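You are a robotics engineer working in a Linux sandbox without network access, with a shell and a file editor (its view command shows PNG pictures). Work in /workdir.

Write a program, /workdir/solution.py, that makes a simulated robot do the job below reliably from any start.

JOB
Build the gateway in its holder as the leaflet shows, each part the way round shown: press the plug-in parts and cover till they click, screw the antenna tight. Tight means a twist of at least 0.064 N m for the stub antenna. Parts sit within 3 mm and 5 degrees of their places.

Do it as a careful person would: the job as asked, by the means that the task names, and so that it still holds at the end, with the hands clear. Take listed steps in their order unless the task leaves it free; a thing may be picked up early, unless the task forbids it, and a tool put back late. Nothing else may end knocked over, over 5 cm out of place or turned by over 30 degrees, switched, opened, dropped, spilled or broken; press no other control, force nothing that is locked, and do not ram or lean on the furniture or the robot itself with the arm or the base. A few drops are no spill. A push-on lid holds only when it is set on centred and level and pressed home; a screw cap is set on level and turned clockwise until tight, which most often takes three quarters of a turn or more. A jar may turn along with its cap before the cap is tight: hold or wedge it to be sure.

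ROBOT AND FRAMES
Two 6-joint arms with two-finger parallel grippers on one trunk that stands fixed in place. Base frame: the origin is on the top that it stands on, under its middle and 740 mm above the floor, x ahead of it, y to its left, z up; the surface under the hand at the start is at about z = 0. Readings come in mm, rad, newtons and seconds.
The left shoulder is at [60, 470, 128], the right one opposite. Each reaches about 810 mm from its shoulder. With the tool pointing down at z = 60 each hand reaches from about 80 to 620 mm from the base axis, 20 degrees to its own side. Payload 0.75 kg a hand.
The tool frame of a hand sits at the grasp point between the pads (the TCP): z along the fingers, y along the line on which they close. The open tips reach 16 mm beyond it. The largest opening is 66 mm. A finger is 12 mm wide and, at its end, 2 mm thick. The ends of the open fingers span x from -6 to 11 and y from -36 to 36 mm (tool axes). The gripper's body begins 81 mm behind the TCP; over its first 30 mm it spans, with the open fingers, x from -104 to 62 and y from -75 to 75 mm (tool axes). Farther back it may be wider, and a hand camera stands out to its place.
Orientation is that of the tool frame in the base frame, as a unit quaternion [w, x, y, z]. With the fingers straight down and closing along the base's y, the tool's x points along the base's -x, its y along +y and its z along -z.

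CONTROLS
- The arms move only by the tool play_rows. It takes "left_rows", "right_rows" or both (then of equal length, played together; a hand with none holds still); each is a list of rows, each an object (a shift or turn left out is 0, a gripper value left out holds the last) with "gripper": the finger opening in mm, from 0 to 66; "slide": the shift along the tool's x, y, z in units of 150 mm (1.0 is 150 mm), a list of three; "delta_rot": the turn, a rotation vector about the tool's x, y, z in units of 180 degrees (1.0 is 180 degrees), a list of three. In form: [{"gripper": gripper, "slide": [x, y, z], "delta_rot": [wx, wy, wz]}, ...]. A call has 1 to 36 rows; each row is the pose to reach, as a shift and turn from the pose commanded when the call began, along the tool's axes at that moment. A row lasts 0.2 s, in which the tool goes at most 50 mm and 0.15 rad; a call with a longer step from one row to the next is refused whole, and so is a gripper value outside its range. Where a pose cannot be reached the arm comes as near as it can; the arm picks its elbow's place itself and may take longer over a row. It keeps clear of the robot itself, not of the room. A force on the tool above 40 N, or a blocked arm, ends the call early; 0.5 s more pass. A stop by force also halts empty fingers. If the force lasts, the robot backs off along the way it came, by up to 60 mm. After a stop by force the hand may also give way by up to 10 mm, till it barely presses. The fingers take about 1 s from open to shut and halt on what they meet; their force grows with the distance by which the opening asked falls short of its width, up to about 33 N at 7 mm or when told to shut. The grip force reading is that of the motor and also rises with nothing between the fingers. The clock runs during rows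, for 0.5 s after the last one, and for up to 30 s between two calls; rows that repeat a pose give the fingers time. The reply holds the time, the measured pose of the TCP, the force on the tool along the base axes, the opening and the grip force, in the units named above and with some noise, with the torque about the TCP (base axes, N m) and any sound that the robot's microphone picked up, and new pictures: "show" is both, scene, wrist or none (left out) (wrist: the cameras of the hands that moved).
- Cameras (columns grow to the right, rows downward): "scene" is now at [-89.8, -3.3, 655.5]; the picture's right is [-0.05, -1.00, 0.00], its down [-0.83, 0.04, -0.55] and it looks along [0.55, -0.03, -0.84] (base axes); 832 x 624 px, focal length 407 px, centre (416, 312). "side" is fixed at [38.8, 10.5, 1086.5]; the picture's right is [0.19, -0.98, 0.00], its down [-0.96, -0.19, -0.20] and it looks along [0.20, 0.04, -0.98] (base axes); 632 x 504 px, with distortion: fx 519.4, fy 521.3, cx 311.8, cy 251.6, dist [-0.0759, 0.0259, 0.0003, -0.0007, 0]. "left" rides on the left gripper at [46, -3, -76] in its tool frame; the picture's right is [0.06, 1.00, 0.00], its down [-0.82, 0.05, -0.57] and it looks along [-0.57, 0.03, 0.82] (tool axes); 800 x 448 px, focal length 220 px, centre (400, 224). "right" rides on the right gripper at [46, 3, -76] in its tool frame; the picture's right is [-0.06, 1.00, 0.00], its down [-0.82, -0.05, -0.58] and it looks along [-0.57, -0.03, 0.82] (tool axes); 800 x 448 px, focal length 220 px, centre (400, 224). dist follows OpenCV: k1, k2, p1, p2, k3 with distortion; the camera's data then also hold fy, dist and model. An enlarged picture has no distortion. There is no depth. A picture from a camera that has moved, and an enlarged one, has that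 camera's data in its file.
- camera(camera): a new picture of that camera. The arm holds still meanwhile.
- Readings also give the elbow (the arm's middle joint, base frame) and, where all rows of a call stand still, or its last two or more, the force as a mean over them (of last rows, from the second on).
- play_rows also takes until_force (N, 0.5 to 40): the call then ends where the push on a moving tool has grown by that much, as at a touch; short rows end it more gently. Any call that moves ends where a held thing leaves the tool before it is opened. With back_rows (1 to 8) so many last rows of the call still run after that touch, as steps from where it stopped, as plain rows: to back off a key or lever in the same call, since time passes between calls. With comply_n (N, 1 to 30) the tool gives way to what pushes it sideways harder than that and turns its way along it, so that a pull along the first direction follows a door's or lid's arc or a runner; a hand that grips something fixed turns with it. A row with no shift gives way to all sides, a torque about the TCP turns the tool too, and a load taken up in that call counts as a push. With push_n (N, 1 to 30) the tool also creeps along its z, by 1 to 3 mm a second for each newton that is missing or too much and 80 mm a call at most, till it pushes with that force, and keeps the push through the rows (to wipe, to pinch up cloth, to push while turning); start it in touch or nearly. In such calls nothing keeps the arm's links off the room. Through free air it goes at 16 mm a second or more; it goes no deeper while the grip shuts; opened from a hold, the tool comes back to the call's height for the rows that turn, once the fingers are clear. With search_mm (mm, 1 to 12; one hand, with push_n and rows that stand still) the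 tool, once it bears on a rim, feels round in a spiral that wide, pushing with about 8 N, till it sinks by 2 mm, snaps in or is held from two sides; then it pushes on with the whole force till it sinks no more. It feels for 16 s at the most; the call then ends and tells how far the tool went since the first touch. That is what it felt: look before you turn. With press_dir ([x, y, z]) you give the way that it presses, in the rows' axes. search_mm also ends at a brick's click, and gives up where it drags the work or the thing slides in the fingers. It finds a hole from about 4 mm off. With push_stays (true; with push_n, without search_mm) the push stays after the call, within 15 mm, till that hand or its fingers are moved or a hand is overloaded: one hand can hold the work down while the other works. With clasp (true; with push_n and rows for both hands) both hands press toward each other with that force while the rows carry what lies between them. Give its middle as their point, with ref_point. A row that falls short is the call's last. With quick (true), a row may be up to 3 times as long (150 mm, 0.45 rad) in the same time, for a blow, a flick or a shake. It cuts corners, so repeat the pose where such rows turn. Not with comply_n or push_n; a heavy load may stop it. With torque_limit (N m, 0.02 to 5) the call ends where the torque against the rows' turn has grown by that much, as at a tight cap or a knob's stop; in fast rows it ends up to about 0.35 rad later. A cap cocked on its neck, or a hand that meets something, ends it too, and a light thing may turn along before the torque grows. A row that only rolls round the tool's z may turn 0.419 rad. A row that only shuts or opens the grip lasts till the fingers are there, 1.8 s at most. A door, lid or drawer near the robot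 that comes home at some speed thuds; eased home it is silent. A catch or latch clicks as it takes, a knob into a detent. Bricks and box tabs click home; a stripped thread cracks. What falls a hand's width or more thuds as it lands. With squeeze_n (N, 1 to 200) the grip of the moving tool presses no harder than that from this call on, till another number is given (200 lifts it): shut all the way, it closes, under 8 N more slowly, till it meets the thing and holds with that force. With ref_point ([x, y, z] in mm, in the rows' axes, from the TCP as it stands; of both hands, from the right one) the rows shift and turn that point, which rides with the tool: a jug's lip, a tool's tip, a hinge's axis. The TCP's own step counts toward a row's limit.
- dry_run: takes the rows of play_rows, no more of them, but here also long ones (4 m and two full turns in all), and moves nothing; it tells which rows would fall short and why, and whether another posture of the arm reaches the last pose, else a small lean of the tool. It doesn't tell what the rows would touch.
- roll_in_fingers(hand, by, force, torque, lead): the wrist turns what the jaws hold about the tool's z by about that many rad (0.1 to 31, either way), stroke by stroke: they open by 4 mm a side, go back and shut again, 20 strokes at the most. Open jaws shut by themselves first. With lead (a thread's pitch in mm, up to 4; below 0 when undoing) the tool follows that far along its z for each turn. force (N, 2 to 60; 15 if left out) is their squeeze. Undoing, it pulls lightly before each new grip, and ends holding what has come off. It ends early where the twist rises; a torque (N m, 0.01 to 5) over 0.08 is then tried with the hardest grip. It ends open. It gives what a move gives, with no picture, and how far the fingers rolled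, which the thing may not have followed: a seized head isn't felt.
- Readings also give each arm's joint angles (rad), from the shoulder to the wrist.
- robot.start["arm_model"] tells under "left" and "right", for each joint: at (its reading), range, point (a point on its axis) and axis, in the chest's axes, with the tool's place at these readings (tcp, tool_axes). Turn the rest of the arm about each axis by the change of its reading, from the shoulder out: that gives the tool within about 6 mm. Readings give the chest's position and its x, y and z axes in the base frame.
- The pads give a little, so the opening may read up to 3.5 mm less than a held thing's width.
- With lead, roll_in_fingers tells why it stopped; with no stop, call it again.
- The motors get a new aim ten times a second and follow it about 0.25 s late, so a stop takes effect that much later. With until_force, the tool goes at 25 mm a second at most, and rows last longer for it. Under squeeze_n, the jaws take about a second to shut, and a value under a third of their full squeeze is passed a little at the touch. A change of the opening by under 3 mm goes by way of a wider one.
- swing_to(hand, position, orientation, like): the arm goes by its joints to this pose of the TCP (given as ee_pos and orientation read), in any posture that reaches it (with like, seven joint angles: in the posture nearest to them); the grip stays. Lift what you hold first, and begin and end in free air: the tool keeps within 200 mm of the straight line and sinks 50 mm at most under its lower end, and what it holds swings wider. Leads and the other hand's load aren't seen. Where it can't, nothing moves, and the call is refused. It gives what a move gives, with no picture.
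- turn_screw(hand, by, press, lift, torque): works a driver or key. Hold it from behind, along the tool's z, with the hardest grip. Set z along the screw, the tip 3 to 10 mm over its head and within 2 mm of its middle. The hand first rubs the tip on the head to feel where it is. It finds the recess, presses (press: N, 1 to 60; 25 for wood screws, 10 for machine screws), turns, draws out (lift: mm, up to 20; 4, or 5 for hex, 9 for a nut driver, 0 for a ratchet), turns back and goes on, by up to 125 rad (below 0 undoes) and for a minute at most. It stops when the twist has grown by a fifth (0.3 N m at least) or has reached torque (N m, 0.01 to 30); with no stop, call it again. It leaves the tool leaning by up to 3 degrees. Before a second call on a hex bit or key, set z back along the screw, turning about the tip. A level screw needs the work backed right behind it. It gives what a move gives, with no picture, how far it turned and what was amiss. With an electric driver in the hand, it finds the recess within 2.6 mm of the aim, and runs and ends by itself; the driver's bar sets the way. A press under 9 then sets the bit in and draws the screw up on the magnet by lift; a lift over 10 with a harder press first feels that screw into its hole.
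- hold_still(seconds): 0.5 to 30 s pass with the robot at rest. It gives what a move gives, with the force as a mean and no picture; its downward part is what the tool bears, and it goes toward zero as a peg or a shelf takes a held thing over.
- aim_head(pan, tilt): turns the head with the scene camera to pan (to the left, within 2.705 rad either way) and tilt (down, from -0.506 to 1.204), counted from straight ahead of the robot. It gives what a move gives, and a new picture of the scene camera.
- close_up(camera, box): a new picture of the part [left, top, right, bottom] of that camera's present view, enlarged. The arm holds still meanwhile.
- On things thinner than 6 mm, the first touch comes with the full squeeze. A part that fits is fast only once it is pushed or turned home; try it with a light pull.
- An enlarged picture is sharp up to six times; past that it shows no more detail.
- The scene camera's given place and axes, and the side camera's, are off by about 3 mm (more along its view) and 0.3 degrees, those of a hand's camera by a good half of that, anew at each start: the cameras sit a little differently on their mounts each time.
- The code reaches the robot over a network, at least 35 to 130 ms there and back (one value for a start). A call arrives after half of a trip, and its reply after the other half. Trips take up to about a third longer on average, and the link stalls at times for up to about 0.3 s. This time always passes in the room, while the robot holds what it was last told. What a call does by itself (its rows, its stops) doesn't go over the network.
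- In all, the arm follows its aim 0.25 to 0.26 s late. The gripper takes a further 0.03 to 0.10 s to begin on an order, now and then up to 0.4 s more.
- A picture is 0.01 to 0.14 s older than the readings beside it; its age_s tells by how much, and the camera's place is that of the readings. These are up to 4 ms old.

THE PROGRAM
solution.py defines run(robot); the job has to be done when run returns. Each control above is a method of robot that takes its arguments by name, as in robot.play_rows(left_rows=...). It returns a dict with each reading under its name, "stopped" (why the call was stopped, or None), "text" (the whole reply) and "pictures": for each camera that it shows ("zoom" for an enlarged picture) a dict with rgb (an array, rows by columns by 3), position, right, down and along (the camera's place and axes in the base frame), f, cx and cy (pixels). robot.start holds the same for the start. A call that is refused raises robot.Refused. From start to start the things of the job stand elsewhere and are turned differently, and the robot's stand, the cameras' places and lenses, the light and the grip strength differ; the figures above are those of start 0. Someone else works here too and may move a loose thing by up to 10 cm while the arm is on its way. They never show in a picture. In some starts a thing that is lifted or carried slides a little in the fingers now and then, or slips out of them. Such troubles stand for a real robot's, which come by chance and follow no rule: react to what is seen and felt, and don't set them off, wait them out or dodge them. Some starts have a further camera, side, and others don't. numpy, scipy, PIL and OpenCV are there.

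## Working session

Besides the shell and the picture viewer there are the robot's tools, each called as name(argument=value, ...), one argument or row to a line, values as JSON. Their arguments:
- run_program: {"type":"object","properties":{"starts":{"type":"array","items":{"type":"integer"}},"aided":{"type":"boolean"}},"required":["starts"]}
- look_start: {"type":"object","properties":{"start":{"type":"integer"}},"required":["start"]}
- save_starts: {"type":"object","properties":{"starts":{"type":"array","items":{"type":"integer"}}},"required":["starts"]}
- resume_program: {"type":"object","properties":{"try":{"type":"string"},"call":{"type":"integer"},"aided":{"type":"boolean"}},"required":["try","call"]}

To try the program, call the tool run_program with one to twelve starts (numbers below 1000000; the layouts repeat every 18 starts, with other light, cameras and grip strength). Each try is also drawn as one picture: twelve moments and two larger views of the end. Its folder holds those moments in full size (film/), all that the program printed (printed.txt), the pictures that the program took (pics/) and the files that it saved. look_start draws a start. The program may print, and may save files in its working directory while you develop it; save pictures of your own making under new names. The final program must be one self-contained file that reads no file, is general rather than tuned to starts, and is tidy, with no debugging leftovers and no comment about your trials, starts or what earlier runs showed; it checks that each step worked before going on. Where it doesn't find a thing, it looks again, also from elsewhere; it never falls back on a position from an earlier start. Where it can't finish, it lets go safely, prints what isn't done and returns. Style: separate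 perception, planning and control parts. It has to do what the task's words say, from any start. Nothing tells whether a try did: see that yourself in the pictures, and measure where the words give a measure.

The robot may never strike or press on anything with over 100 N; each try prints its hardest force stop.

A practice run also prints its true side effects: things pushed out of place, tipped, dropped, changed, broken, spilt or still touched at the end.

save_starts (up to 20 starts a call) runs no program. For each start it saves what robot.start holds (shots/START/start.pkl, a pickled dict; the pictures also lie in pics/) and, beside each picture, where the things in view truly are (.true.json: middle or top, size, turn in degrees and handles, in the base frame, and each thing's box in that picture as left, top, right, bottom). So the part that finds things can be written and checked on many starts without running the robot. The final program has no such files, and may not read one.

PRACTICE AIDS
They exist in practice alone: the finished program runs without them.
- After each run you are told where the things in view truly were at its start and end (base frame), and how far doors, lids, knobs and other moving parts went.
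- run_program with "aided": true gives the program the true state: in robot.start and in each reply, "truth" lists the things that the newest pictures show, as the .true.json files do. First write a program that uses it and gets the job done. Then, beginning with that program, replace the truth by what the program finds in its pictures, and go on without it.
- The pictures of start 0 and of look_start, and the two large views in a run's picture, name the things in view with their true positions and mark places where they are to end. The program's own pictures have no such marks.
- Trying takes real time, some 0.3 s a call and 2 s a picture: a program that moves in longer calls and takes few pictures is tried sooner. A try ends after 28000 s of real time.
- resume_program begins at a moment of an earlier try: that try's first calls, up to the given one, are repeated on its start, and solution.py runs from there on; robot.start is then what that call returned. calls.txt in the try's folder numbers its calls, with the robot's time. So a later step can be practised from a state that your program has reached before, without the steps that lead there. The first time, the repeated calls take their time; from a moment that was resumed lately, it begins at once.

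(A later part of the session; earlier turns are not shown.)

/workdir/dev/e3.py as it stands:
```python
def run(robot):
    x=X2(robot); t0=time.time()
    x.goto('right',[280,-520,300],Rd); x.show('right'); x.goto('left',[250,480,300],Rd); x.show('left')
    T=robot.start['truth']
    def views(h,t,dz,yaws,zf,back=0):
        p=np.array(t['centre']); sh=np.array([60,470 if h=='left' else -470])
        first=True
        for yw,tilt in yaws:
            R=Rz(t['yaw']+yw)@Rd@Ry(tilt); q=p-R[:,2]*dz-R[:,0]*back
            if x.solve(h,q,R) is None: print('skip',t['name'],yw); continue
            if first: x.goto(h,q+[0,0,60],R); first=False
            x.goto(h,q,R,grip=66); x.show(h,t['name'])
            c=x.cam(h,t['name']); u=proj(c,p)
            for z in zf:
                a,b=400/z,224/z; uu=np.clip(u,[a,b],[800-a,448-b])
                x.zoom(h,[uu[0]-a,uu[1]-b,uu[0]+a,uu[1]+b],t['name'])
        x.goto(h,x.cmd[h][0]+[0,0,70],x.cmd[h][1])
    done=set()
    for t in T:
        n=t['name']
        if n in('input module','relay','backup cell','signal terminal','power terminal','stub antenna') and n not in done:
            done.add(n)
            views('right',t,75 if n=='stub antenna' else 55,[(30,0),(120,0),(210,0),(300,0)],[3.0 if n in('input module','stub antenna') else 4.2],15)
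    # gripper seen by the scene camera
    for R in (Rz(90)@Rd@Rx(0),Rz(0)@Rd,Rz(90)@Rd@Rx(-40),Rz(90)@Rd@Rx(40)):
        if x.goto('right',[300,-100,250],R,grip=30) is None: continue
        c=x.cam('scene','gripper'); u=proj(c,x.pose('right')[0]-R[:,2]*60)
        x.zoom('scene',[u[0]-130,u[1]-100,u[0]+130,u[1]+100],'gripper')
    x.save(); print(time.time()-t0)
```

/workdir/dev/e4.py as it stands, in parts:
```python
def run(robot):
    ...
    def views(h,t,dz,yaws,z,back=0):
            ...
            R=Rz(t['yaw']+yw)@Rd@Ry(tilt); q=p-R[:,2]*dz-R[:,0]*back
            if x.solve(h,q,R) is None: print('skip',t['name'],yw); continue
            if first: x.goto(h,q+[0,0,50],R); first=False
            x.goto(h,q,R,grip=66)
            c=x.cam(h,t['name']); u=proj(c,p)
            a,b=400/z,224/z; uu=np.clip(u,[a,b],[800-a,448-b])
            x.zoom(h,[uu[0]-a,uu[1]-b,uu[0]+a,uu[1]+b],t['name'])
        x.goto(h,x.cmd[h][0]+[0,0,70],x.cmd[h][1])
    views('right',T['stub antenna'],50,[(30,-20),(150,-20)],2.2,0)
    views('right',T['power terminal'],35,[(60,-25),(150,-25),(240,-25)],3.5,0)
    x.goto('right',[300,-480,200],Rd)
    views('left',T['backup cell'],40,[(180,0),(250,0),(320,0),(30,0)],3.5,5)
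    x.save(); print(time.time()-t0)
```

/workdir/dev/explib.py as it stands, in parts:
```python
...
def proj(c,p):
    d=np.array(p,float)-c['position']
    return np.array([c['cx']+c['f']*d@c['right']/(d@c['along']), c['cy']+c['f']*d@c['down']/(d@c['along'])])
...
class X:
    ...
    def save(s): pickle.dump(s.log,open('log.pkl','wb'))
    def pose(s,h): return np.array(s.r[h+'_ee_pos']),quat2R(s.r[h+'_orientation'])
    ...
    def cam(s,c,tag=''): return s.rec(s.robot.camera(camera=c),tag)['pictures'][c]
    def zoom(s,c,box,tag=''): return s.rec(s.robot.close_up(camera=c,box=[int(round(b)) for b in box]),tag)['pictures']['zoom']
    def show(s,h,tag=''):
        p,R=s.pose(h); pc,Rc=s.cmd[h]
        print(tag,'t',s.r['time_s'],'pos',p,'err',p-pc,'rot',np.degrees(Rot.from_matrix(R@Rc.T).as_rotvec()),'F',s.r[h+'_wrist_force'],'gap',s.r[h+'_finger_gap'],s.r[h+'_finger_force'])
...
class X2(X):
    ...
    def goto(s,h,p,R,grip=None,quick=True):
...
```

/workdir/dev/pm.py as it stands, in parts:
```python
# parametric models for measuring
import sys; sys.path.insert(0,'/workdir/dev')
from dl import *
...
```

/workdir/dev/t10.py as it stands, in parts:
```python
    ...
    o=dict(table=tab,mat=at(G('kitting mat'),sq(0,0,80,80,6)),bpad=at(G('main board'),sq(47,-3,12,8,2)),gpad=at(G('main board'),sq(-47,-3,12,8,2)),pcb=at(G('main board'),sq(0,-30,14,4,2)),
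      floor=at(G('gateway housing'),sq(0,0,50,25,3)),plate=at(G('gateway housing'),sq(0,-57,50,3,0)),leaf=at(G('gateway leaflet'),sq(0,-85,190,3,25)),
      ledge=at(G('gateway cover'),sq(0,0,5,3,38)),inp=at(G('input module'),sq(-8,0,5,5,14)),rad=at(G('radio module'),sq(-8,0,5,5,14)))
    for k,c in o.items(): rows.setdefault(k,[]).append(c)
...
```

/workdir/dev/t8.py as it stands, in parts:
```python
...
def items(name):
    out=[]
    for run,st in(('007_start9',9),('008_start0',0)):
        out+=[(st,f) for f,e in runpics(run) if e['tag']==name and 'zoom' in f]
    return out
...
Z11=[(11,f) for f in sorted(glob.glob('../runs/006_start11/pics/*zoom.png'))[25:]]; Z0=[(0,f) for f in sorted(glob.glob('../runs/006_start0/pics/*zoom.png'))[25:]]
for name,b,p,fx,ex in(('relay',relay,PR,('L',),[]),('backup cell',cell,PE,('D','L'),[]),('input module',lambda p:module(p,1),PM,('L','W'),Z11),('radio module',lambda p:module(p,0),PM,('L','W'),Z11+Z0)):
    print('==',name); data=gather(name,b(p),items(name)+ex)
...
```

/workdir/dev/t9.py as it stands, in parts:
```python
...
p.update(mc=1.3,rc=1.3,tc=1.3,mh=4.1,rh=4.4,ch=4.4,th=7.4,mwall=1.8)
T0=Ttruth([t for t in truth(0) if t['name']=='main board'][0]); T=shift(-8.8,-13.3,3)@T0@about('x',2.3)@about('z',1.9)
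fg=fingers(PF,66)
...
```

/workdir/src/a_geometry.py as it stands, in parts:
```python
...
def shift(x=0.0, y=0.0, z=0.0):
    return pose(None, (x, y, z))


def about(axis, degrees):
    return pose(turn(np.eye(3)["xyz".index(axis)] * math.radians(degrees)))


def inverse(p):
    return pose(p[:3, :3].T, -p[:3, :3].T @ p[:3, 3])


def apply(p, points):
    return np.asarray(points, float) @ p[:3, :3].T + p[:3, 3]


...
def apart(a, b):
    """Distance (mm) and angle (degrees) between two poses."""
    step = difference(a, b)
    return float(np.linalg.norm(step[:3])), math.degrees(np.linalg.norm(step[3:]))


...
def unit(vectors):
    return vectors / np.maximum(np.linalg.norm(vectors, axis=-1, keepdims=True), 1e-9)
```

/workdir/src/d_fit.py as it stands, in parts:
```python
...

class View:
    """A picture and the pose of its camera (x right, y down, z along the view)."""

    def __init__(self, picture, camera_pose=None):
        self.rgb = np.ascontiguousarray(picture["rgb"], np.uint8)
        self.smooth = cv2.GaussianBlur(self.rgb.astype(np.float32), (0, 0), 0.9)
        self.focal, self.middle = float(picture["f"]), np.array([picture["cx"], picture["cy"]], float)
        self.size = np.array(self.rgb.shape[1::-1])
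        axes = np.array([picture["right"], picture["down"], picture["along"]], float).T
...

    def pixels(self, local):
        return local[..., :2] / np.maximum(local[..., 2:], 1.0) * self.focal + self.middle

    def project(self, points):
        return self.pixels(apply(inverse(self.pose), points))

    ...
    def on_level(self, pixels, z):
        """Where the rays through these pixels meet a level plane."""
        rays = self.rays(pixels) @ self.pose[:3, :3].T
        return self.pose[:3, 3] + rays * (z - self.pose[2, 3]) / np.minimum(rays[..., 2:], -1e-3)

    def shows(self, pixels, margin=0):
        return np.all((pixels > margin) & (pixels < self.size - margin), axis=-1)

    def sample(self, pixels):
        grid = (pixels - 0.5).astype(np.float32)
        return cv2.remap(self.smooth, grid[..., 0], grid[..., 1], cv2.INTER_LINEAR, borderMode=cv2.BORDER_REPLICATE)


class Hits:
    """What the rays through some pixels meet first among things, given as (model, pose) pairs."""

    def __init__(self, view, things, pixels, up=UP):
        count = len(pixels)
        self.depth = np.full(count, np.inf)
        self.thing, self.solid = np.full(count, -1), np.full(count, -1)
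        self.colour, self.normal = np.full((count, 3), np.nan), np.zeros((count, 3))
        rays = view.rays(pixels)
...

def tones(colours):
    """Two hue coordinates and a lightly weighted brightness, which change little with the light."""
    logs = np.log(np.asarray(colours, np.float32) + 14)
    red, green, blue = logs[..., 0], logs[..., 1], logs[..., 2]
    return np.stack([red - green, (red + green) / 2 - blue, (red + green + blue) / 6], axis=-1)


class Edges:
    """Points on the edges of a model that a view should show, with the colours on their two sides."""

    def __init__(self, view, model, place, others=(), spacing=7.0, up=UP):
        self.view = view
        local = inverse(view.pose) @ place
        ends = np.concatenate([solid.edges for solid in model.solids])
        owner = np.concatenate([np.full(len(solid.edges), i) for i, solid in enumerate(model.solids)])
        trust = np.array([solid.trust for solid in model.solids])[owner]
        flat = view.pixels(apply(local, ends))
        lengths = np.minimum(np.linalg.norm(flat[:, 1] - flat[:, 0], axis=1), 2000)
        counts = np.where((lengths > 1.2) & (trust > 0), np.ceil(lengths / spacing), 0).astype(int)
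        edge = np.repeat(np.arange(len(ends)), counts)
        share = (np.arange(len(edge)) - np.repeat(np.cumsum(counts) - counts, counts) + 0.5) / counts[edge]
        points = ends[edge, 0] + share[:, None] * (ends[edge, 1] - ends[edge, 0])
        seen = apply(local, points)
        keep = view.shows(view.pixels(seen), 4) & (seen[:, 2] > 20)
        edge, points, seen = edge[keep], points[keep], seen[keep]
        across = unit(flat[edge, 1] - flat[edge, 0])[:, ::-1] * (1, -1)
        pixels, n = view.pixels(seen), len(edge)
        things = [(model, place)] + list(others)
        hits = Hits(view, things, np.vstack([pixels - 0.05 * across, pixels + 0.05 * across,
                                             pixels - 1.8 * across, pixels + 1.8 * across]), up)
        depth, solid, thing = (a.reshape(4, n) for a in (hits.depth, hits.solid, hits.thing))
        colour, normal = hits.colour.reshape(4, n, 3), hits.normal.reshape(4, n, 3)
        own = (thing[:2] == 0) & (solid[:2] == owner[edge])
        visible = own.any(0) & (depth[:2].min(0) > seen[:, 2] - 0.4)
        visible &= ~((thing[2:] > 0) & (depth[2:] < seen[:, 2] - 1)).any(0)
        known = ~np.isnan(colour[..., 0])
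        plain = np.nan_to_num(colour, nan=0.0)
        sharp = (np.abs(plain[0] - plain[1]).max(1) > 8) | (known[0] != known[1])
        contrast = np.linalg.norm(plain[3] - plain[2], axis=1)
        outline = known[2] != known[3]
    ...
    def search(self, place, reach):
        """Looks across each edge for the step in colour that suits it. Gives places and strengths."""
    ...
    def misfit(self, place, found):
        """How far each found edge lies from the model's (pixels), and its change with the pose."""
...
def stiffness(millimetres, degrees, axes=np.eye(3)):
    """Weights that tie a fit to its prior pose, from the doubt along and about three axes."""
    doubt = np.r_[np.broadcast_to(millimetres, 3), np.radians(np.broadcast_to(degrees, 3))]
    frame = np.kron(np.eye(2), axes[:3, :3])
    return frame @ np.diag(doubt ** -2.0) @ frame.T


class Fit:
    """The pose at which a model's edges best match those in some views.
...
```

View /workdir/view/a.png

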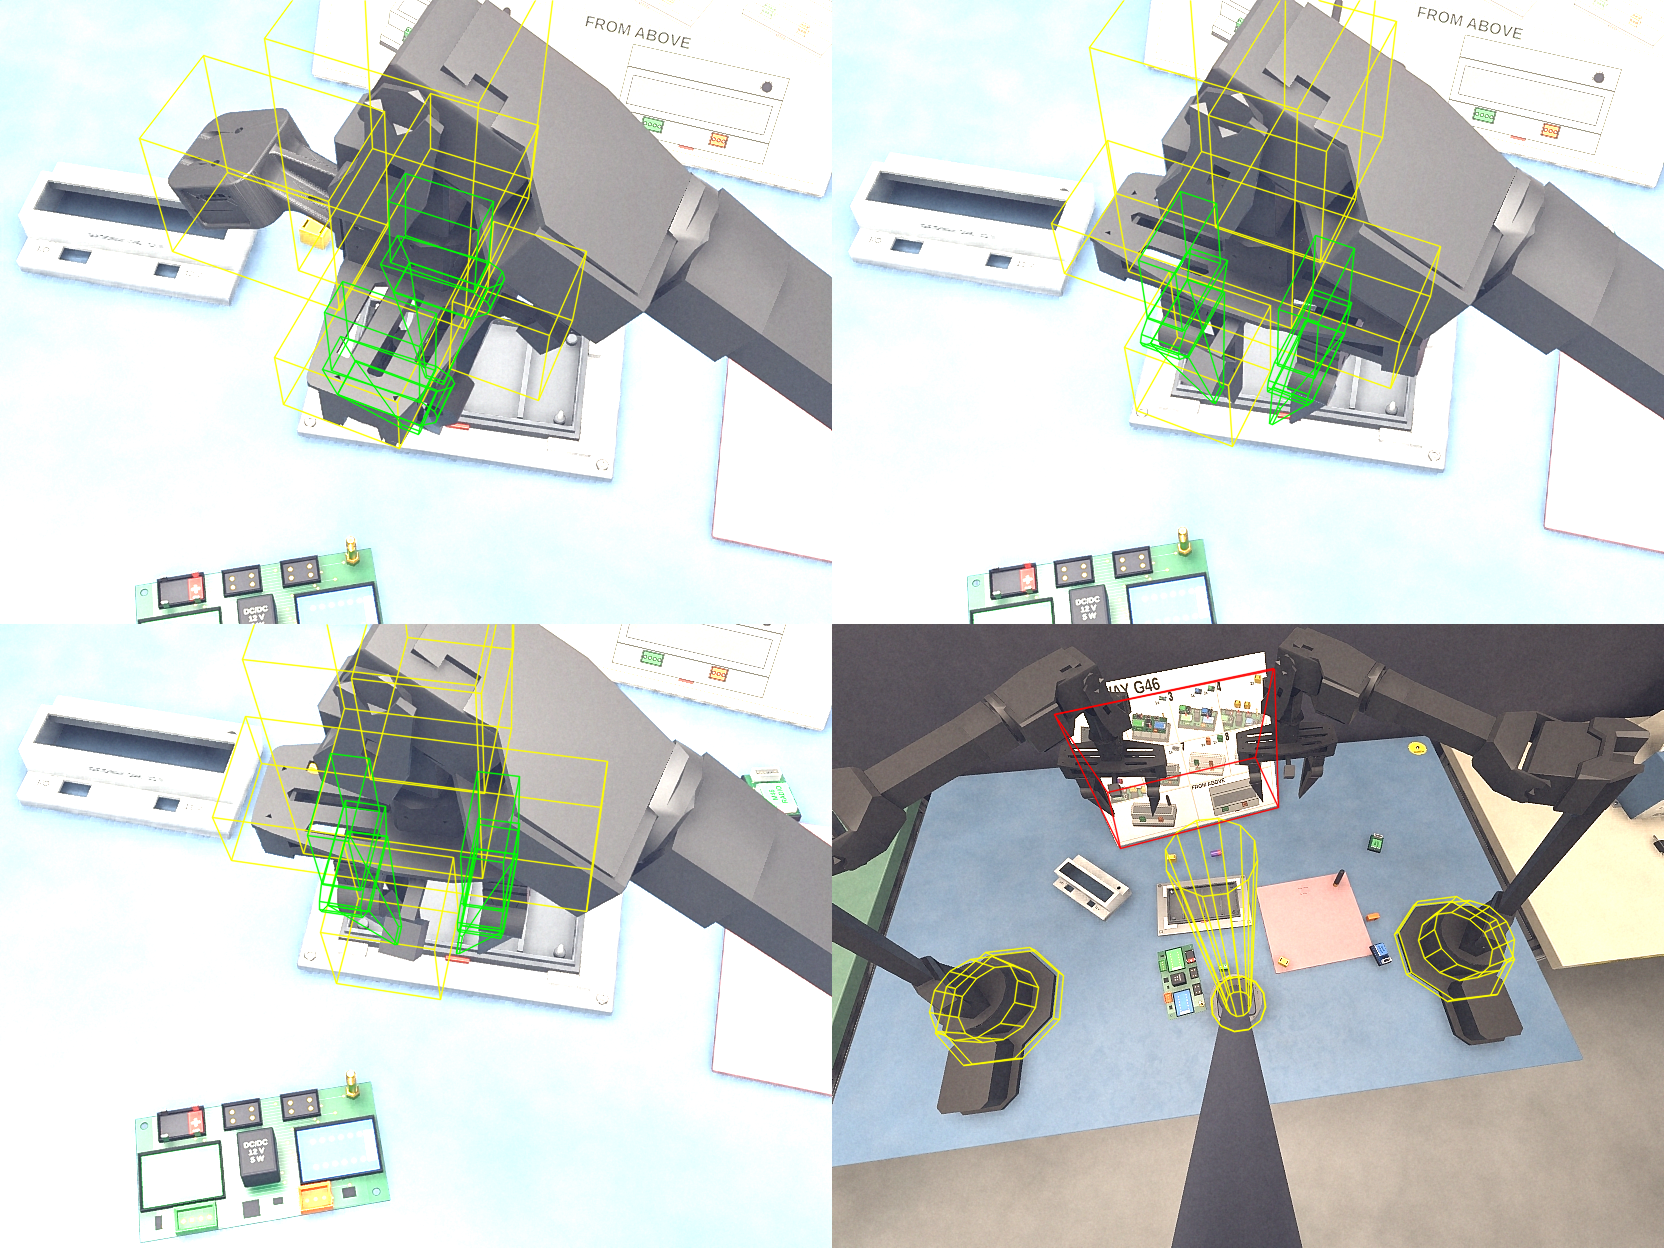

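```bash
cd /workdir && cat > src/b_model.py <<'E'
# ======================================================================================
# Shape models
# ======================================================================================


def rectangle(x, y, length, width, corner=0.0):
    a, b = length / 2, width / 2
    points = [(a, -b), (a, b), (-a, b), (-a, -b)]
    if corner:
        c = corner
        points = [(a, c - b), (a, b - c), (a - c, b), (c - a, b), (-a, b - c), (-a, c - b), (c - a, -b), (a - c, -b)]
    return np.array(points) + (x, y)


def circle(x, y, diameter, sides=12):
    angles = (np.arange(sides) + 0.5) * 2 * math.pi / sides
    radius = diameter / (1 + math.cos(math.pi / sides))
    return np.c_[np.cos(angles), np.sin(angles)] * radius + (x, y)


class Solid:
    """A convex body made of stacked rings of corners, each running counter-clockwise.

    trust weighs its edges in a fit; creases tells whether the edges inside its outline show.
    """

    def __init__(self, rings, colour, trust=1.0, creases=True):
        self.rings, self.colour, self.trust, self.creases = rings, colour, trust, creases
        following = np.roll(rings, -1, axis=1)
        sides = unit(np.cross(following[:-1] - rings[:-1], rings[1:] - rings[:-1])).reshape(-1, 3)
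        top = unit(np.cross(rings[0, 1] - rings[0, 0], rings[0, 2] - rings[0, 1]))
        self.normals = np.vstack([sides, top, -top])
        anchors = np.vstack([rings[:-1].reshape(-1, 3), rings[-1, 0], rings[0, 0]])
        self.offsets = np.sum(self.normals * anchors, axis=1)
        self.corners = rings.reshape(-1, 3)
        self.flat = np.linalg.norm(rings[-1, 0] - rings[0, 0]) < 0.1
        if self.flat:
            self.edges = np.stack([rings[-1], following[-1]], axis=1)
        else:
            self.edges = np.concatenate([np.stack([rings, following], axis=2).reshape(-1, 2, 3),
                                         np.stack([rings[:-1], rings[1:]], axis=2).reshape(-1, 2, 3)])


class Model:
    """A thing as a set of coloured solids."""

    def __init__(self):
        self.solids = []

    def stack(self, levels, colour, place=np.eye(4), **options):
        rings = np.array([np.c_[outline, np.full(len(outline), z)] for outline, z in levels])
        self.solids.append(Solid(apply(place, rings), colour, **options))

    def prism(self, outline, bottom, top, colour, **options):
        self.stack([(outline, bottom), (outline, top)], colour, **options)

    def block(self, x, y, length, width, bottom, top, colour, bevel=0.0, **options):
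        if not bevel:
            self.prism(rectangle(x, y, length, width), bottom, top, colour, **options)
            return
        outer = rectangle(x, y, length, width, bevel)
        inner = rectangle(x, y, length - 2 * bevel, width - 2 * bevel, bevel / 3)
        self.stack([(inner, bottom), (outer, bottom + bevel), (outer, top - bevel), (inner, top)], colour, **options)

    def mark(self, outline, z, colour, layer=1, **options):
        self.prism(outline, z, z + 0.01 * layer, colour, **options)

    def rim(self, x, y, length, width, wall, bottom, top, colour, chamfer=0.0, **options):
        """Four walls round an opening of the given length and width, chamfered on the inside."""
        levels = [(wall, bottom), (wall, top)]
        if chamfer:
            levels = [(wall, bottom), (wall, top - chamfer), (wall - chamfer, top)]
        for side in (-1, 1):
            self.stack([(rectangle(x + side * (length / 2 + wall - thick / 2), y, thick, width + 2 * wall), z)
                        for thick, z in levels], colour, **options)
            self.stack([(rectangle(x, y + side * (width / 2 + wall - thick / 2), length + 2 * wall, thick), z)
                        for thick, z in levels], colour, **options)

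    def add(self, other, place, trust=1.0):
        self.solids += [Solid(apply(place, s.rings), s.colour, s.trust * trust, s.creases) for s in other.solids]

    @property
    def corners(self):
        return np.vstack([solid.corners for solid in self.solids])

    def skin(self, spacing):
        """Points spread over the model's edges."""
        ends = np.concatenate([solid.edges for solid in self.solids if not solid.flat])
        points = np.vstack([np.linspace(a, b, int(np.linalg.norm(b - a) / spacing) + 2) for a, b in ends])
        return points[np.unique(np.round(points / spacing * 2), axis=0, return_index=True)[1]]


E
cat > src/c_parts.py <<'E'
# ======================================================================================
# The kit and the robot's own shape. A part's origin is the middle of its underside.
# ======================================================================================

TABLE, MAT = (82, 114, 148), (186, 138, 140)
BLACK, CHARCOAL, SLATE, GREY, LIGHT = (36, 36, 43), (62, 60, 66), (88, 92, 98), (150, 150, 148), (195, 195, 192)
WHITE, GOLD, COPPER, RED = (222, 220, 216), (225, 190, 115), (170, 115, 62), (190, 64, 59)
YELLOW, ORANGE, PURPLE = (210, 172, 60), (205, 110, 55), (108, 68, 155)
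GREEN, BLUE, GREEN_PAD, BLUE_PAD = (75, 150, 80), (85, 130, 195), (95, 175, 112), (95, 140, 215)

ON_FRONT, ALONG_X = about("x", 90), about("y", 90)
BOARD_LEVEL, PCB = 15.0, 1.6
RADIO_AT, INPUT_AT, RELAYS_AT, CELL_AT = (-47, -3.5), (47, -3.5), ((-8, 29), (28, 29)), (-45, 29)
SIGNAL_AT, POWER_AT, POST_AT = (-40, -31), (30, -31), (61, 32)
FINGERTIP = np.array([3.3, 0.0, 16.0])


def holder_model():
    """The holder with the housing in it."""
    m = Model()
    m.block(0, 0, 206, 130, 0, 8, GREY, bevel=0.7, creases=False)
    for a, b in itertools.product((-1, 1), repeat=2):
        m.block(a * 84.45, b * 39.45, 7.7, 27.7, 8, 13.4, WHITE, bevel=0.5, creases=False)
        m.block(a * 69.9, b * 49.5, 19.4, 7.7, 8, 13.4, WHITE, bevel=0.5, creases=False)
        m.prism(circle(a * 96.7, b * 57.8, 8.5), 8, 8.6, (105, 105, 102), creases=False, trust=0.4)
    m.block(0, 0, 160, 90, 8, 11, SLATE, creases=False)
    m.rim(0, 0, 148.4, 78.5, 5.8, 11, BOARD_LEVEL, SLATE)
    m.rim(0, 0, 148.4, 78.5, 2.2, BOARD_LEVEL, 19.4, SLATE)
    m.block(0, -46.1, 15.7, 2, 8, 11.7, RED, creases=False)
    for x, y in ((-68, 33), (66, -32), (68, 33), (-66, -32)):
        m.prism(circle(x, y, 7.2), 11, BOARD_LEVEL, SLATE)
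    for x, y in ((-68, 33), (66, -32)):
        m.stack([(circle(x, y, 3.7), BOARD_LEVEL), (circle(x, y, 3.7), 18), (circle(x, y, 1.5), 24)], GREY,
                creases=False)
    return m


def board_model():
    m, floor = Model(), PCB + 0.1
    m.block(0.1, 0, 146, 76.2, 0, PCB, (72, 125, 90), trust=0.5, creases=False)
    for (x, y), pad in ((RADIO_AT, GREEN_PAD), (INPUT_AT, BLUE_PAD)):
        m.rim(x, y, 46.1, 32.1, 2.0, PCB, 3.9, BLACK, chamfer=1.3)
        m.mark(rectangle(x, y, 46.1, 32.1), floor, pad, trust=0)
        m.mark(rectangle(x + 19.65, y, 5.3, 19.35), floor, WHITE, 2)
        for i, side in itertools.product(range(6), (-1, 1)):
            m.mark(circle(x + (i - 2.5) * 5.71, y + side * 8, 2.45, 8), floor, GOLD, 2)
    for x, y in RELAYS_AT:
        m.rim(x, y, 20.1, 13.1, 2.0, PCB, 3.9, BLACK, chamfer=1.1)
        m.mark(rectangle(x, y, 20.1, 13.1), floor, CHARCOAL, trust=0)
        for a, b in itertools.product((-1, 1), repeat=2):
            m.mark(circle(x + a * 6, y + b * 2.87, 2.45, 8), floor, GOLD, 2)
    x, y = CELL_AT
    m.rim(x, y, 25.1, 14.5, 2.1, PCB, 4.1, BLACK, chamfer=1.1)
    m.mark(rectangle(x, y, 25.1, 14.5), floor, CHARCOAL, trust=0)
    m.mark(rectangle(x + 8.5, y, 8.1, 14.2), floor, RED, 2)
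    for a, b in itertools.product((-1, 1), repeat=2):
        m.block(x + a * 9.5, y + b * 8, 3.6, 0.8, 4.1, 11, None, trust=0)
    for (x, y), ways, colour in ((SIGNAL_AT, 4, GREEN), (POWER_AT, 3, ORANGE)):
        m.rim(x, y, 5.1 * ways + 0.6, 11.6, 1.65, PCB, 7.25, colour, chamfer=1.4)
        m.mark(rectangle(x, y, 5.1 * ways + 0.6, 11.6), floor, colour, trust=0)
        for i in range(ways):
            m.mark(circle(x + (i - (ways - 1) / 2) * 5.08, y, 2.45, 8), floor, (185, 160, 85), 2)
    m.block(0, -3, 22.1, 27.9, PCB, 20.1, (52, 50, 58), bevel=0.85, creases=False)
    for x, y in ((-67.6, 32.9), (65.8, -31.8)):
        m.mark(circle(x, y, 4.1), PCB, None, trust=0.5)
    m.prism(circle(*POST_AT, 5.9), PCB, 29, (150, 125, 50), creases=False, trust=0.5)
    return m


def module_model(circuit, label):
    m = Model()
    m.block(0, 0, 46, 32, 0, 7.15, BLACK, bevel=0.85, creases=False)
    m.mark(rectangle(0, 0, 43, 29), 7.15, circuit, trust=0.3)
    m.block(-7.8, 0, 24.9, 22.45, 7.15, 14.2, (70, 72, 78), creases=False, trust=0.1)
    m.mark(rectangle(-7.8, 0, 24.9, 22.45), 14.2, (170, 172, 178), trust=0.3)
    m.mark(rectangle(-7.8, 0, 23.6, 21.1), 14.2, label, 2)
    m.block(17.4, 0, 7.7, 20.25, 7.15, 14.2, (70, 72, 75), creases=False, trust=0.1)
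    m.mark(rectangle(17.4, 0, 7.7, 20.25), 14.2, LIGHT)
    m.mark(rectangle(17.4, 0, 5.57, 18.1), 14.2, (48, 48, 50), 2)
    return m


def relay_model():
    m = Model()
    m.block(0, 0, 20, 12.9, 0, 16, YELLOW, bevel=0.4)
    for side in (-1, 1):
        m.mark(rectangle(side * 7.1, 0, 2, 8.15), 16, (48, 44, 42))
    return m


def cell_model():
    m = Model()
    m.prism(circle(-7.25, 0, 14.5, 24), -12.5, 5.35, PURPLE, place=ALONG_X)
    m.prism(circle(-7.25, 0, 14.5, 24), 5.35, 11.35, RED, place=ALONG_X)
    return m


def cover_model():
    m = Model()
    m.block(0, 0, 160, 45, 0, 38, LIGHT)
    m.block(0, -33.75, 160, 22.5, 0, 12.7, LIGHT)
    m.block(0, 33.75, 160, 22.5, 0, 23.85, LIGHT)
    m.mark(rectangle(0, 0, 144.8, 30), 38, (55, 60, 72))
    m.mark(rectangle(*SIGNAL_AT, 22.6, 13.2), 12.7, (55, 65, 75))
    m.mark(rectangle(*POWER_AT, 17.5, 13.2), 12.7, (55, 65, 75))
    m.mark(circle(*POST_AT, 8.7), 23.85, (45, 45, 52))
    return m


def terminal_model(ways, colour):
    m = Model()
    m.block(0, 0, 5.08 * ways - 0.2, 10.9, 0, 24.9, colour, bevel=0.45)
    for i in range(ways):
        x = (i - (ways - 1) / 2) * 5.08
        m.mark(circle(x, 0, 3.6), 24.9, (48, 48, 44))
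        for face in (ON_FRONT, about("z", 180) @ ON_FRONT):
            m.mark(rectangle(x, 16.6, 3.05, 4.05), 5.45, BLACK, place=face)
    return m


def antenna_model():
    m = Model()
    m.prism(circle(0, 0, 11.6, 20), 0, 9.6, COPPER, creases=False)
    m.stack([(circle(0, 0, diameter, 20), z) for diameter, z in ((11.9, 9.6), (11.4, 50), (9.5, 56.1), (4, 58))],
            (42, 41, 46), creases=False)
    return m


def leaflet_model():
    m = Model()
    m.stack([(rectangle(0, -95.5, 420, 2), 0), (rectangle(0, 38, 420, 2), 265)], WHITE, creases=False)
    return m


def leaflet_bulk():
    m = Model()
    m.stack([(rectangle(0, 0, 420, 193), 0), (rectangle(0, 38, 420, 2), 265)], None)
    return m


def finger_model(gap):
    """Both fingers in the tool's frame."""
    m, colour = Model(), (40, 41, 48)
    knuckle = np.array([(19.2, -38.8), (-20.7, -38.8), (-26.8, -55.8), (18.7, -59), (25.6, -54.8), (27.1, -50.8),
                        (26.1, -46.3)])
    for side in (-1, 1):
        def section(back, front, inner, outer):
            return rectangle((back + front) / 2, side * (gap + inner + outer) / 2, front - back, outer - inner)

        m.stack([(section(-20.7, 19.2, 5.8, 25.1), -38.8), (section(-1.5, 8.4, -0.15, 1.4), 15.9)], colour,
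                creases=False)
        near, far = sorted((-side * (gap / 2 + 6.5), -side * (gap / 2 + 25.2)))
        m.prism(knuckle, near, far, colour, trust=0, place=ON_FRONT)
        m.prism(section(-22.3, 18.7, 8, 25.2), -97, -58, colour, trust=0)
    return m


def gripper_model():
    """The gripper's rail, its two cameras and the wrist, in the tool's frame."""
    m = Model()
    m.block(0, 0, 60, 150, -115, -81, None)
    m.block(-64, 0, 80, 50, -150, -81, None)
    m.block(45, 0, 34, 30, -105, -64, None)
    m.block(0, 0, 80, 80, -240, -115, None)
    return m


def stand_model(shoulders, head):
    """The mast that leans back to the head, and the feet of the arms."""
    m = Model()
    m.prism(circle(0, 0, 105), 0, 10, BLACK)
    m.stack([(circle(0, 0, 70), 0), (circle(head[0] - 40, head[1], 70), head[2] - 60)], BLACK)
    for x, y, z in shoulders:
        m.prism(circle(x, y, 225, 8), 0, 22, BLACK)
        m.prism(circle(x, y, 150), 22, z + 30, BLACK)
    return m


class Kind:
    """What is known of one sort of thing.

    areas: how many square mm of which colours a view from above shows of it.
    rests: the turns in which it may lie, the usual one first. period: the turn after which it looks the same.
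    holds: where the fingertips go, along which of its axes they close, and its width there.
    entry: the height above its seat at which it meets its guides. force: the hardest push to seat it (N).
    """

    def __init__(self, name, model, areas, rests=(), period=360, holds=(), entry=0.0, force=0.0, bulk=None):
        self.name, self.model, self.areas, self.period = name, model, areas, period
        self.rests = [np.eye(4)] + list(rests)
        self.holds, self.entry, self.force, self.bulk = holds, entry, force, bulk or model
        self.corners = model.corners
        low, high = self.corners.min(0), self.corners.max(0)
        self.middle, self.size = (low + high) / 2, high - low
        self.span = float(np.linalg.norm(self.size))
        self.small = self.span < 80

    def resting(self, rest, yaw, position):
        """Its pose with the middle over a position and the lowest corner at that position's height."""
        turned = about("z", yaw) @ rest
        middle = apply(turned, self.middle)
        return shift(*(position - np.r_[middle[:2], apply(turned, self.corners)[:, 2].min()])) @ turned

    def lowest(self, place):
        return float(apply(place, self.corners)[:, 2].min())


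TOPPLED = (about("x", 90), about("y", 90), about("x", 180))
LEAFLET = Kind("leaflet", leaflet_model(), {LIGHT: 60000}, bulk=leaflet_bulk())
HOLDER = Kind("holder", holder_model(), {LIGHT: 9000, SLATE: 9000})
BOARD = Kind("main board", board_model(), {GREEN: 3500, BLUE: 700},
             holds=[((0, -3, 9), "y", 28), ((0, -3, 9), "x", 22)], entry=9, force=12)
INPUT = Kind("input module", module_model((35, 50, 90), BLUE), {BLUE: 250, BLACK: 500}, TOPPLED,
             holds=[((-6, 0, 8.8), "y", 22.5)], entry=2.4, force=32)
RADIO = Kind("radio module", module_model((55, 85, 62), (72, 138, 78)), {GREEN: 450, BLACK: 400}, TOPPLED,
             holds=[((-6, 0, 8.8), "y", 22.5)], entry=2.4, force=32)
RELAY = Kind("relay", relay_model(), {YELLOW: 300}, TOPPLED, period=180,
             holds=[((0, 0, 7), "x", 20), ((0, 0, 7), "y", 13)], entry=2.4, force=32)
CELL = Kind("backup cell", cell_model(), {PURPLE: 200}, (about("y", 90), about("y", -90)),
            holds=[((0, 0, 5.5), "y", 14.5)], entry=9.5, force=32)
COVER = Kind("cover", cover_model(), {LIGHT: 9000, BLACK: 2000},
             holds=[((0, 0, 27.5), "y", 45)], entry=8.5, force=36)
SIGNAL = Kind("signal terminal", terminal_model(4, GREEN), {GREEN: 350}, TOPPLED, period=180,
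              holds=[((0, 0, 16), "x", 20.2), ((0, 0, 16), "y", 11)], entry=11.1, force=32)
POWER = Kind("power terminal", terminal_model(3, ORANGE), {ORANGE: 250}, TOPPLED, period=180,
             holds=[((0, 0, 16), "x", 15.1), ((0, 0, 16), "y", 11)], entry=11.1, force=32)
ANTENNA = Kind("stub antenna", antenna_model(), {BLACK: 450}, (about("y", 90),), period=0,
               holds=[((0, 0, 32), "y", 11.7)], entry=7)


def on_board(spot, z=PCB):
    return shift(*spot, BOARD_LEVEL + z)


# The leaflet's steps in their order, each with the part's seat in the holder's frame.
STEPS = [(BOARD, shift(z=BOARD_LEVEL)), (INPUT, on_board(INPUT_AT)), (RADIO, on_board(RADIO_AT)),
         (RELAY, on_board(RELAYS_AT[0])), (RELAY, on_board(RELAYS_AT[1])), (CELL, on_board(CELL_AT)),
         (COVER, shift(z=BOARD_LEVEL)), (SIGNAL, on_board(SIGNAL_AT)), (POWER, on_board(POWER_AT)),
         (ANTENNA, on_board(POST_AT, 24))]
ANTENNA_TORQUE = 0.064


class Thing:
    """One thing of the job, its seat, and where it was last seen (None while it is lost)."""

    def __init__(self, kind, seat=None):
        self.kind, self.seat, self.pose, self.fitted = kind, seat, None, False


E
python3 - <<'E'
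s=open('/workdir/src/d_fit.py').read()
a=s.index('class View:'); b=s.index('    def pixels(self')
s=s[:a]+'''def tones(colours):
    """Two hue coordinates and a lightly weighted brightness, which change little with the light."""
    logs = np.log(np.asarray(colours, np.float32) + 14)
    red, green, blue = logs[..., 0], logs[..., 1], logs[..., 2]
    return np.stack([red - green, (red + green) / 2 - blue, (red + green + blue) / 6], axis=-1)


def having_hue(pixels, colour, tolerance):
    close = np.linalg.norm((tones(pixels) - tones(colour))[:, :2], axis=1) < tolerance
    return pixels[close & (pixels.max(1) > 70)]


def white_balance(picture):
    """Gains for red, green and blue that give the table in a picture its usual colour."""
    pixels = np.asarray(picture["rgb"], np.float32)[::4, ::4].reshape(-1, 3)
    table = np.array(TABLE, float)
    for tolerance in (0.28, 0.18, 0.12):
        alike = having_hue(pixels, table, tolerance)
        if len(alike) > 200:
            table = np.median(alike, axis=0)
    return TABLE / table


class View:
    """A picture, evened out in colour and exposure, and its camera's pose (x right, y down, z ahead)."""

    def __init__(self, picture, balance=1.0, camera_pose=None):
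        rgb = np.asarray(picture["rgb"], np.float32) * np.asarray(balance, np.float32)
        pixels = rgb[::6, ::6].reshape(-1, 3)
        levels = np.concatenate([having_hue(pixels, colour, 0.16).mean(1) / np.mean(colour) for colour in (TABLE, MAT)])
        exposure = np.median(levels) if len(levels) > 0.15 * len(pixels) else pixels.mean() / 105
        self.smooth = cv2.GaussianBlur(rgb / np.float32(np.clip(exposure, 0.6, 1.6)), (0, 0), 0.9)
        self.focal, self.middle = float(picture["f"]), np.array([picture["cx"], picture["cy"]], float)
        self.size = np.array(rgb.shape[1::-1])
        axes = np.array([picture["right"], picture["down"], picture["along"]], float).T
        told = pose(Rotation.from_matrix(axes).as_matrix(), picture["position"])
        self.pose = told if camera_pose is None else camera_pose

'''+s[b:]
a=s.index('def tones(colours):',s.index('class Hits')); b=s.index('class Edges:')
s=s[:a]+s[b:]
open('/workdir/src/d_fit.py','w').write(s)
E
cat > src/e_find.py <<'E'
# ======================================================================================
# Perception: finding things
# ======================================================================================

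TOP_SHADES, SIDE_SHADES = (0.7, 0.9, 1.15), (0.35, 0.55, 0.85)
PALETTE = {TABLE: (0.6, 0.8, 1.0, 1.2), MAT: (0.6, 0.8, 1.0, 1.2), BLACK: (0.7, 1.2), SLATE: (0.85, 1.15),
           LIGHT: (0.7, 0.9, 1.2), BLUE: (0.9, 1.15), GREEN: (0.5, 0.75, 1.1), YELLOW: (0.45, 0.7, 1.05),
           ORANGE: (0.45, 0.7, 1.05), PURPLE: (0.6, 1.0)}


def mismatch(picture_tones, colour, shades):
    """Squared distance of each pixel's tone from the nearest shade of a colour."""
    return np.min([np.sum((picture_tones - tone) ** 2, axis=-1) for tone in tones(np.outer(shades, colour))], axis=0)


def nearest_colour(colours):
    picture_tones = tones(colours)
    return np.argmin([mismatch(picture_tones, colour, shades) for colour, shades in PALETTE.items()], axis=0)


class ColourMap:
    """The table from above, as one mask for each colour of the palette."""

    CELL, CORNER, CELLS = 2.0, np.array([-90.0, -640.0]), (430, 620)

    def __init__(self, views):
        cells = np.moveaxis(np.indices(self.CELLS), 0, -1)
        self.points = np.dstack([self.CORNER + cells * self.CELL, np.full(self.CELLS, 10.0)])
        self.view = views[0]
        colours = np.full(self.points.shape, TABLE, np.float32)
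        for view in views:
            pixels = view.project(self.points)
            shown = view.shows(pixels, 1)
            colours[shown] = view.sample(pixels)[shown]
        labels = nearest_colour(colours)
        self.masks = {colour: labels == number for number, colour in enumerate(PALETTE)}
        self.bare = self.masks[TABLE].copy()

    def explain(self, model, place, wholly):
        """Takes the colours of a known thing off the map; with wholly, all that its outline covers."""
        hits = Hits(self.view, [(model, place)], self.view.project(self.points[::2, ::2]).reshape(-1, 2))
        labels = np.where(hits.thing == 0, nearest_colour(np.nan_to_num(hits.colour)), -1)
        labels = np.kron(labels.reshape(self.points[::2, ::2].shape[:2]), np.ones((2, 2), int))
        for number, colour in enumerate(PALETTE):
            own = labels >= 0 if wholly or colour in (BLACK, SLATE, LIGHT) else labels == number
            self.masks[colour] &= cv2.dilate(own.astype(np.uint8), np.ones((7, 7), np.uint8)) == 0

    def spots(self, kind, count):
        """The places whose colours best suit a kind of thing."""
        spread = max(kind.size[:2].max(), 0.7 * kind.size[2]) / self.CELL / 2.4
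        score = np.ones(self.CELLS, np.float32)
        for colour, area in kind.areas.items():
            mask = self.masks[colour].astype(np.float32)
            near, around = (cv2.GaussianBlur(mask, (0, 0), s) * 2 * math.pi * (s * self.CELL) ** 2 / area
                            for s in (spread, 2.5 * spread))
            score *= near / (near + 0.5) / (1 + (around / 4) ** 2)
        spots = []
        for _ in range(count):
            cell = np.unravel_index(score.argmax(), score.shape)
            if score[cell] < 0.15 ** len(kind.areas):
                break
            spots.append(np.r_[self.points[cell][:2], 3.0])
            cv2.circle(score, (int(cell[1]), int(cell[0])), int(2.2 * spread), 0, -1)
        return spots

    def is_bare(self, spot, radius):
        return self.bare[np.linalg.norm(self.points[..., :2] - spot[:2], axis=-1) < radius].mean() > 0.97


class Patch:
    """A coarse cut-out of a view, in which a model is slid about to where its colours fit best."""

    HALF, LIMIT = 22, 0.12

    def __init__(self, view, centre, span, leeway, others):
        self.view, self.centre = view, view.project(centre)
        scale = view.focal / max(apply(inverse(view.pose), centre)[2], 30.0)
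        self.step = 0.56 * span * scale / self.HALF
        self.leeway = int(leeway * scale / self.step) + 1
        pixels = self.grid(self.HALF + self.leeway)
        blur = 0.25 * self.step * np.array([(-1, -1), (-1, 1), (1, -1), (1, 1)])
        self.tones = tones(np.mean([view.sample(pixels + offset) for offset in blur], axis=0))
        hidden = Hits(view, others, pixels.reshape(-1, 2)).thing.reshape(pixels.shape[:2]) >= 0
        self.usable = view.shows(pixels) & ~hidden
        self.ground = np.minimum(*(mismatch(self.tones, colour, PALETTE[colour]) for colour in (TABLE, MAT)))
        self.gains = {}

    def grid(self, half):
        steps = np.arange(-half, half + 1) * self.step
        return self.centre + np.stack(np.meshgrid(steps, steps), axis=-1)

    def gain(self, colour, on_top):
        """How much better than the bare ground a colour explains each pixel, from -1 to 1."""
        if (colour, on_top) not in self.gains:
            own = mismatch(self.tones, colour, TOP_SHADES if on_top else SIDE_SHADES)
            gain = np.exp(-own / self.LIMIT) - np.exp(-self.ground / self.LIMIT * 2)
            self.gains[colour, on_top] = (gain * self.usable).astype(np.float32)
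        return self.gains[colour, on_top]

    def scores(self, model, place):
        """The summed gain of a model for every shift, and the number of cells that it covers."""
        pixels = self.grid(self.HALF)
        hits = Hits(self.view, [(model, place)], pixels.reshape(-1, 2))
        colours = list({solid.colour for solid in model.solids} - {None})
        numbers = np.array([colours.index(s.colour) if s.colour else -1 for s in model.solids] + [-1])[hits.solid]
        total = np.zeros((2 * self.leeway + 1,) * 2, np.float32)
        for (number, colour), on_top in itertools.product(enumerate(colours), (True, False)):
            mask = (numbers == number) & ((hits.normal[:, 2] > 0.6) == on_top)
            if mask.any():
                mask = mask.reshape(pixels.shape[:2]).astype(np.float32)
                total += cv2.matchTemplate(self.gain(colour, on_top), mask, cv2.TM_CCORR)
        return total, max(int(np.sum(numbers >= 0)), 1)

    def slide(self, kind, place):
        """The gain at the best level shift of a thing, and its pose there."""
        total, _ = self.scores(kind.model, place)
        row, column = np.unravel_index(total.argmax(), total.shape)
        middle = apply(place, kind.middle)
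        pixel = self.view.project(middle) + (np.array([column, row]) - self.leeway) * self.step
        return float(total[row, column]), shift(*(self.view.on_level(pixel, middle[2]) - middle)) @ place


class Sighting:
    """A fitted pose of a thing, and how well both its edges and its colours agree with the view."""

    def __init__(self, view, kind, start, others, height_doubt, tilt_doubt):
        weights = stiffness((20, 20, height_doubt), (tilt_doubt, tilt_doubt, 15))
        scale = view.focal / np.linalg.norm(apply(start, kind.middle) - view.pose[:3, 3])
        reach = int(np.clip(0.07 * kind.span * scale, 4, 18))
        fit = Fit(kind.model, [(view, others)], start, weights, (reach, (reach + 5) // 2, 4, 3),
                  spacing=float(np.clip(kind.span * scale / 45, 2.5, 7)))
        patch = Patch(view, apply(fit.pose, kind.middle), kind.span, 0, others)
        total, cells = patch.scores(kind.model, fit.pose)
        self.pose, self.edges, self.fill = fit.pose, fit.score, float(total.max()) / cells
        self.gain = float(total.max()) * (patch.step * np.linalg.norm(apply(fit.pose, kind.middle) - view.pose[:3, 3])
                                          / view.focal) ** 2
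        self.merit = self.edges * max(self.gain, 0.0)


def resting_poses(kind, spot):
    """Every way in which a thing may lie at a spot, in steps of a turn fine enough to start a fit."""
    places = []
    for rest in kind.rests:
        axis_stands = kind.period == 0 and rest[2, 2] > 0.9 or kind is CELL and abs(rest[2, 0]) > 0.9
        period = 1 if axis_stands else kind.period if rest[2, 2] > 0.9 else 360
        places += [kind.resting(rest, yaw, spot) for yaw in np.arange(0, period, 15 if kind.small else 10)]
    return places


def recognise(view, kind, guesses, leeway, others=(), height_doubt=3.0, tries=4):
    """The best sighting of a thing, starting from some guessed poses that may be leeway mm off."""
    patch = Patch(view, apply(guesses[0], kind.middle), kind.span, leeway, others)
    ranked = sorted((patch.slide(kind, guess) for guess in guesses), key=lambda entry: -entry[0])
    starts = []
    for _, place in ranked:
        if len(starts) < tries and all(apart(place, start)[1] > 20 for start in starts):
            starts.append(place)
    tilt_doubt = 10.0 if kind.small else 1.5
    return max((Sighting(view, kind, start, others, height_doubt, tilt_doubt) for start in starts),
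               key=lambda sighting: sighting.merit)


E
cat > dev/lib.py <<'E'
import sys; sys.path.insert(0,'/workdir/dev')
from dl import *
import time
for f in sorted(glob.glob('/workdir/src/*.py')): exec(compile(open(f).read(),f,'exec'))
KINDS={'gateway leaflet':LEAFLET,'gateway housing':HOLDER,'main board':BOARD,'gateway cover':COVER,'radio module':RADIO,'input module':INPUT,'relay':RELAY,'backup cell':CELL,'signal terminal':SIGNAL,'power terminal':POWER,'stub antenna':ANTENNA}
def rgb(view): return np.clip(view.smooth,0,255).astype(np.uint8)
def overlay(view,m,T,others=(),scale=1,crop=False,spacing=3,im=None,text=None):
    e=Edges(view,m,T,others,spacing); im=rgb(view) if im is None else im
    if scale!=1: im=cv2.resize(im,None,fx=scale,fy=scale,interpolation=cv2.INTER_CUBIC)
    if len(e.points)==0: return im
    u=view.project(apply(T,e.points)); f,s=e.search(T,3); r,_=e.misfit(T,f)
    for a,ss,rr in zip(u,s,r):
        cv2.circle(im,tuple(np.round((a*scale-.5)*16).astype(int)),8,(0,255,255) if ss>.15 and abs(rr)<1.5 else (255,0,255),-1,cv2.LINE_AA,4)
    if crop:
        lo=np.maximum((u.min(0)-15)*scale,0).astype(int); hi=((u.max(0)+15)*scale).astype(int); im=im[lo[1]:hi[1],lo[0]:hi[0]].copy()
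    if text: cv2.putText(im,text,(2,11),0,.4,(255,255,255),1,cv2.LINE_AA)
    return im
def tile(ims,out,W=1600):
    rows=[];cur=[];w=0
    for im in ims:
        if w+im.shape[1]>W and cur: rows.append(cur);cur=[];w=0
        cur.append(im); w+=im.shape[1]
    rows.append(cur); H=sum(max(i.shape[0] for i in r) for r in rows)
    S=np.zeros((H,max(sum(i.shape[1] for i in r) for r in rows),3),np.uint8); y=0
    for r in rows:
        x=0
        for im in r: S[y:y+im.shape[0],x:x+im.shape[1]]=im; x+=im.shape[1]
        y+=max(i.shape[0] for i in r)
    Image.fromarray(S).save(out)
E
cat > dev/e6.py <<'E'
def run(robot):
    x=X2(robot); t0=time.time()
    x.goto('left',[250,480,300],Rd); x.goto('right',[280,-520,300],Rd)
    c=x.cam('scene','full')
    for t in robot.start['truth']:
        if t['name'] in('kitting mat','gateway leaflet'): continue
        p=np.array(t['centre'],float); u=proj(c,p+np.random.normal(0,3,3)); s=c['f']/((p-c['position'])@c['along'])
        half=max(52,0.75*np.linalg.norm(t['size'])*s); a,b=half*4/3,half
        u=np.clip(u,[a,b],[832-a,624-b]); x.zoom('scene',[u[0]-a,u[1]-b,u[0]+a,u[1]+b],t['name']+'@%d,%d'%tuple(p[:2]))
    x.save(); print(time.time()-t0)
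E
cat dev/explib.py dev/e6.py > solution.py
```

```text
(no output)
```

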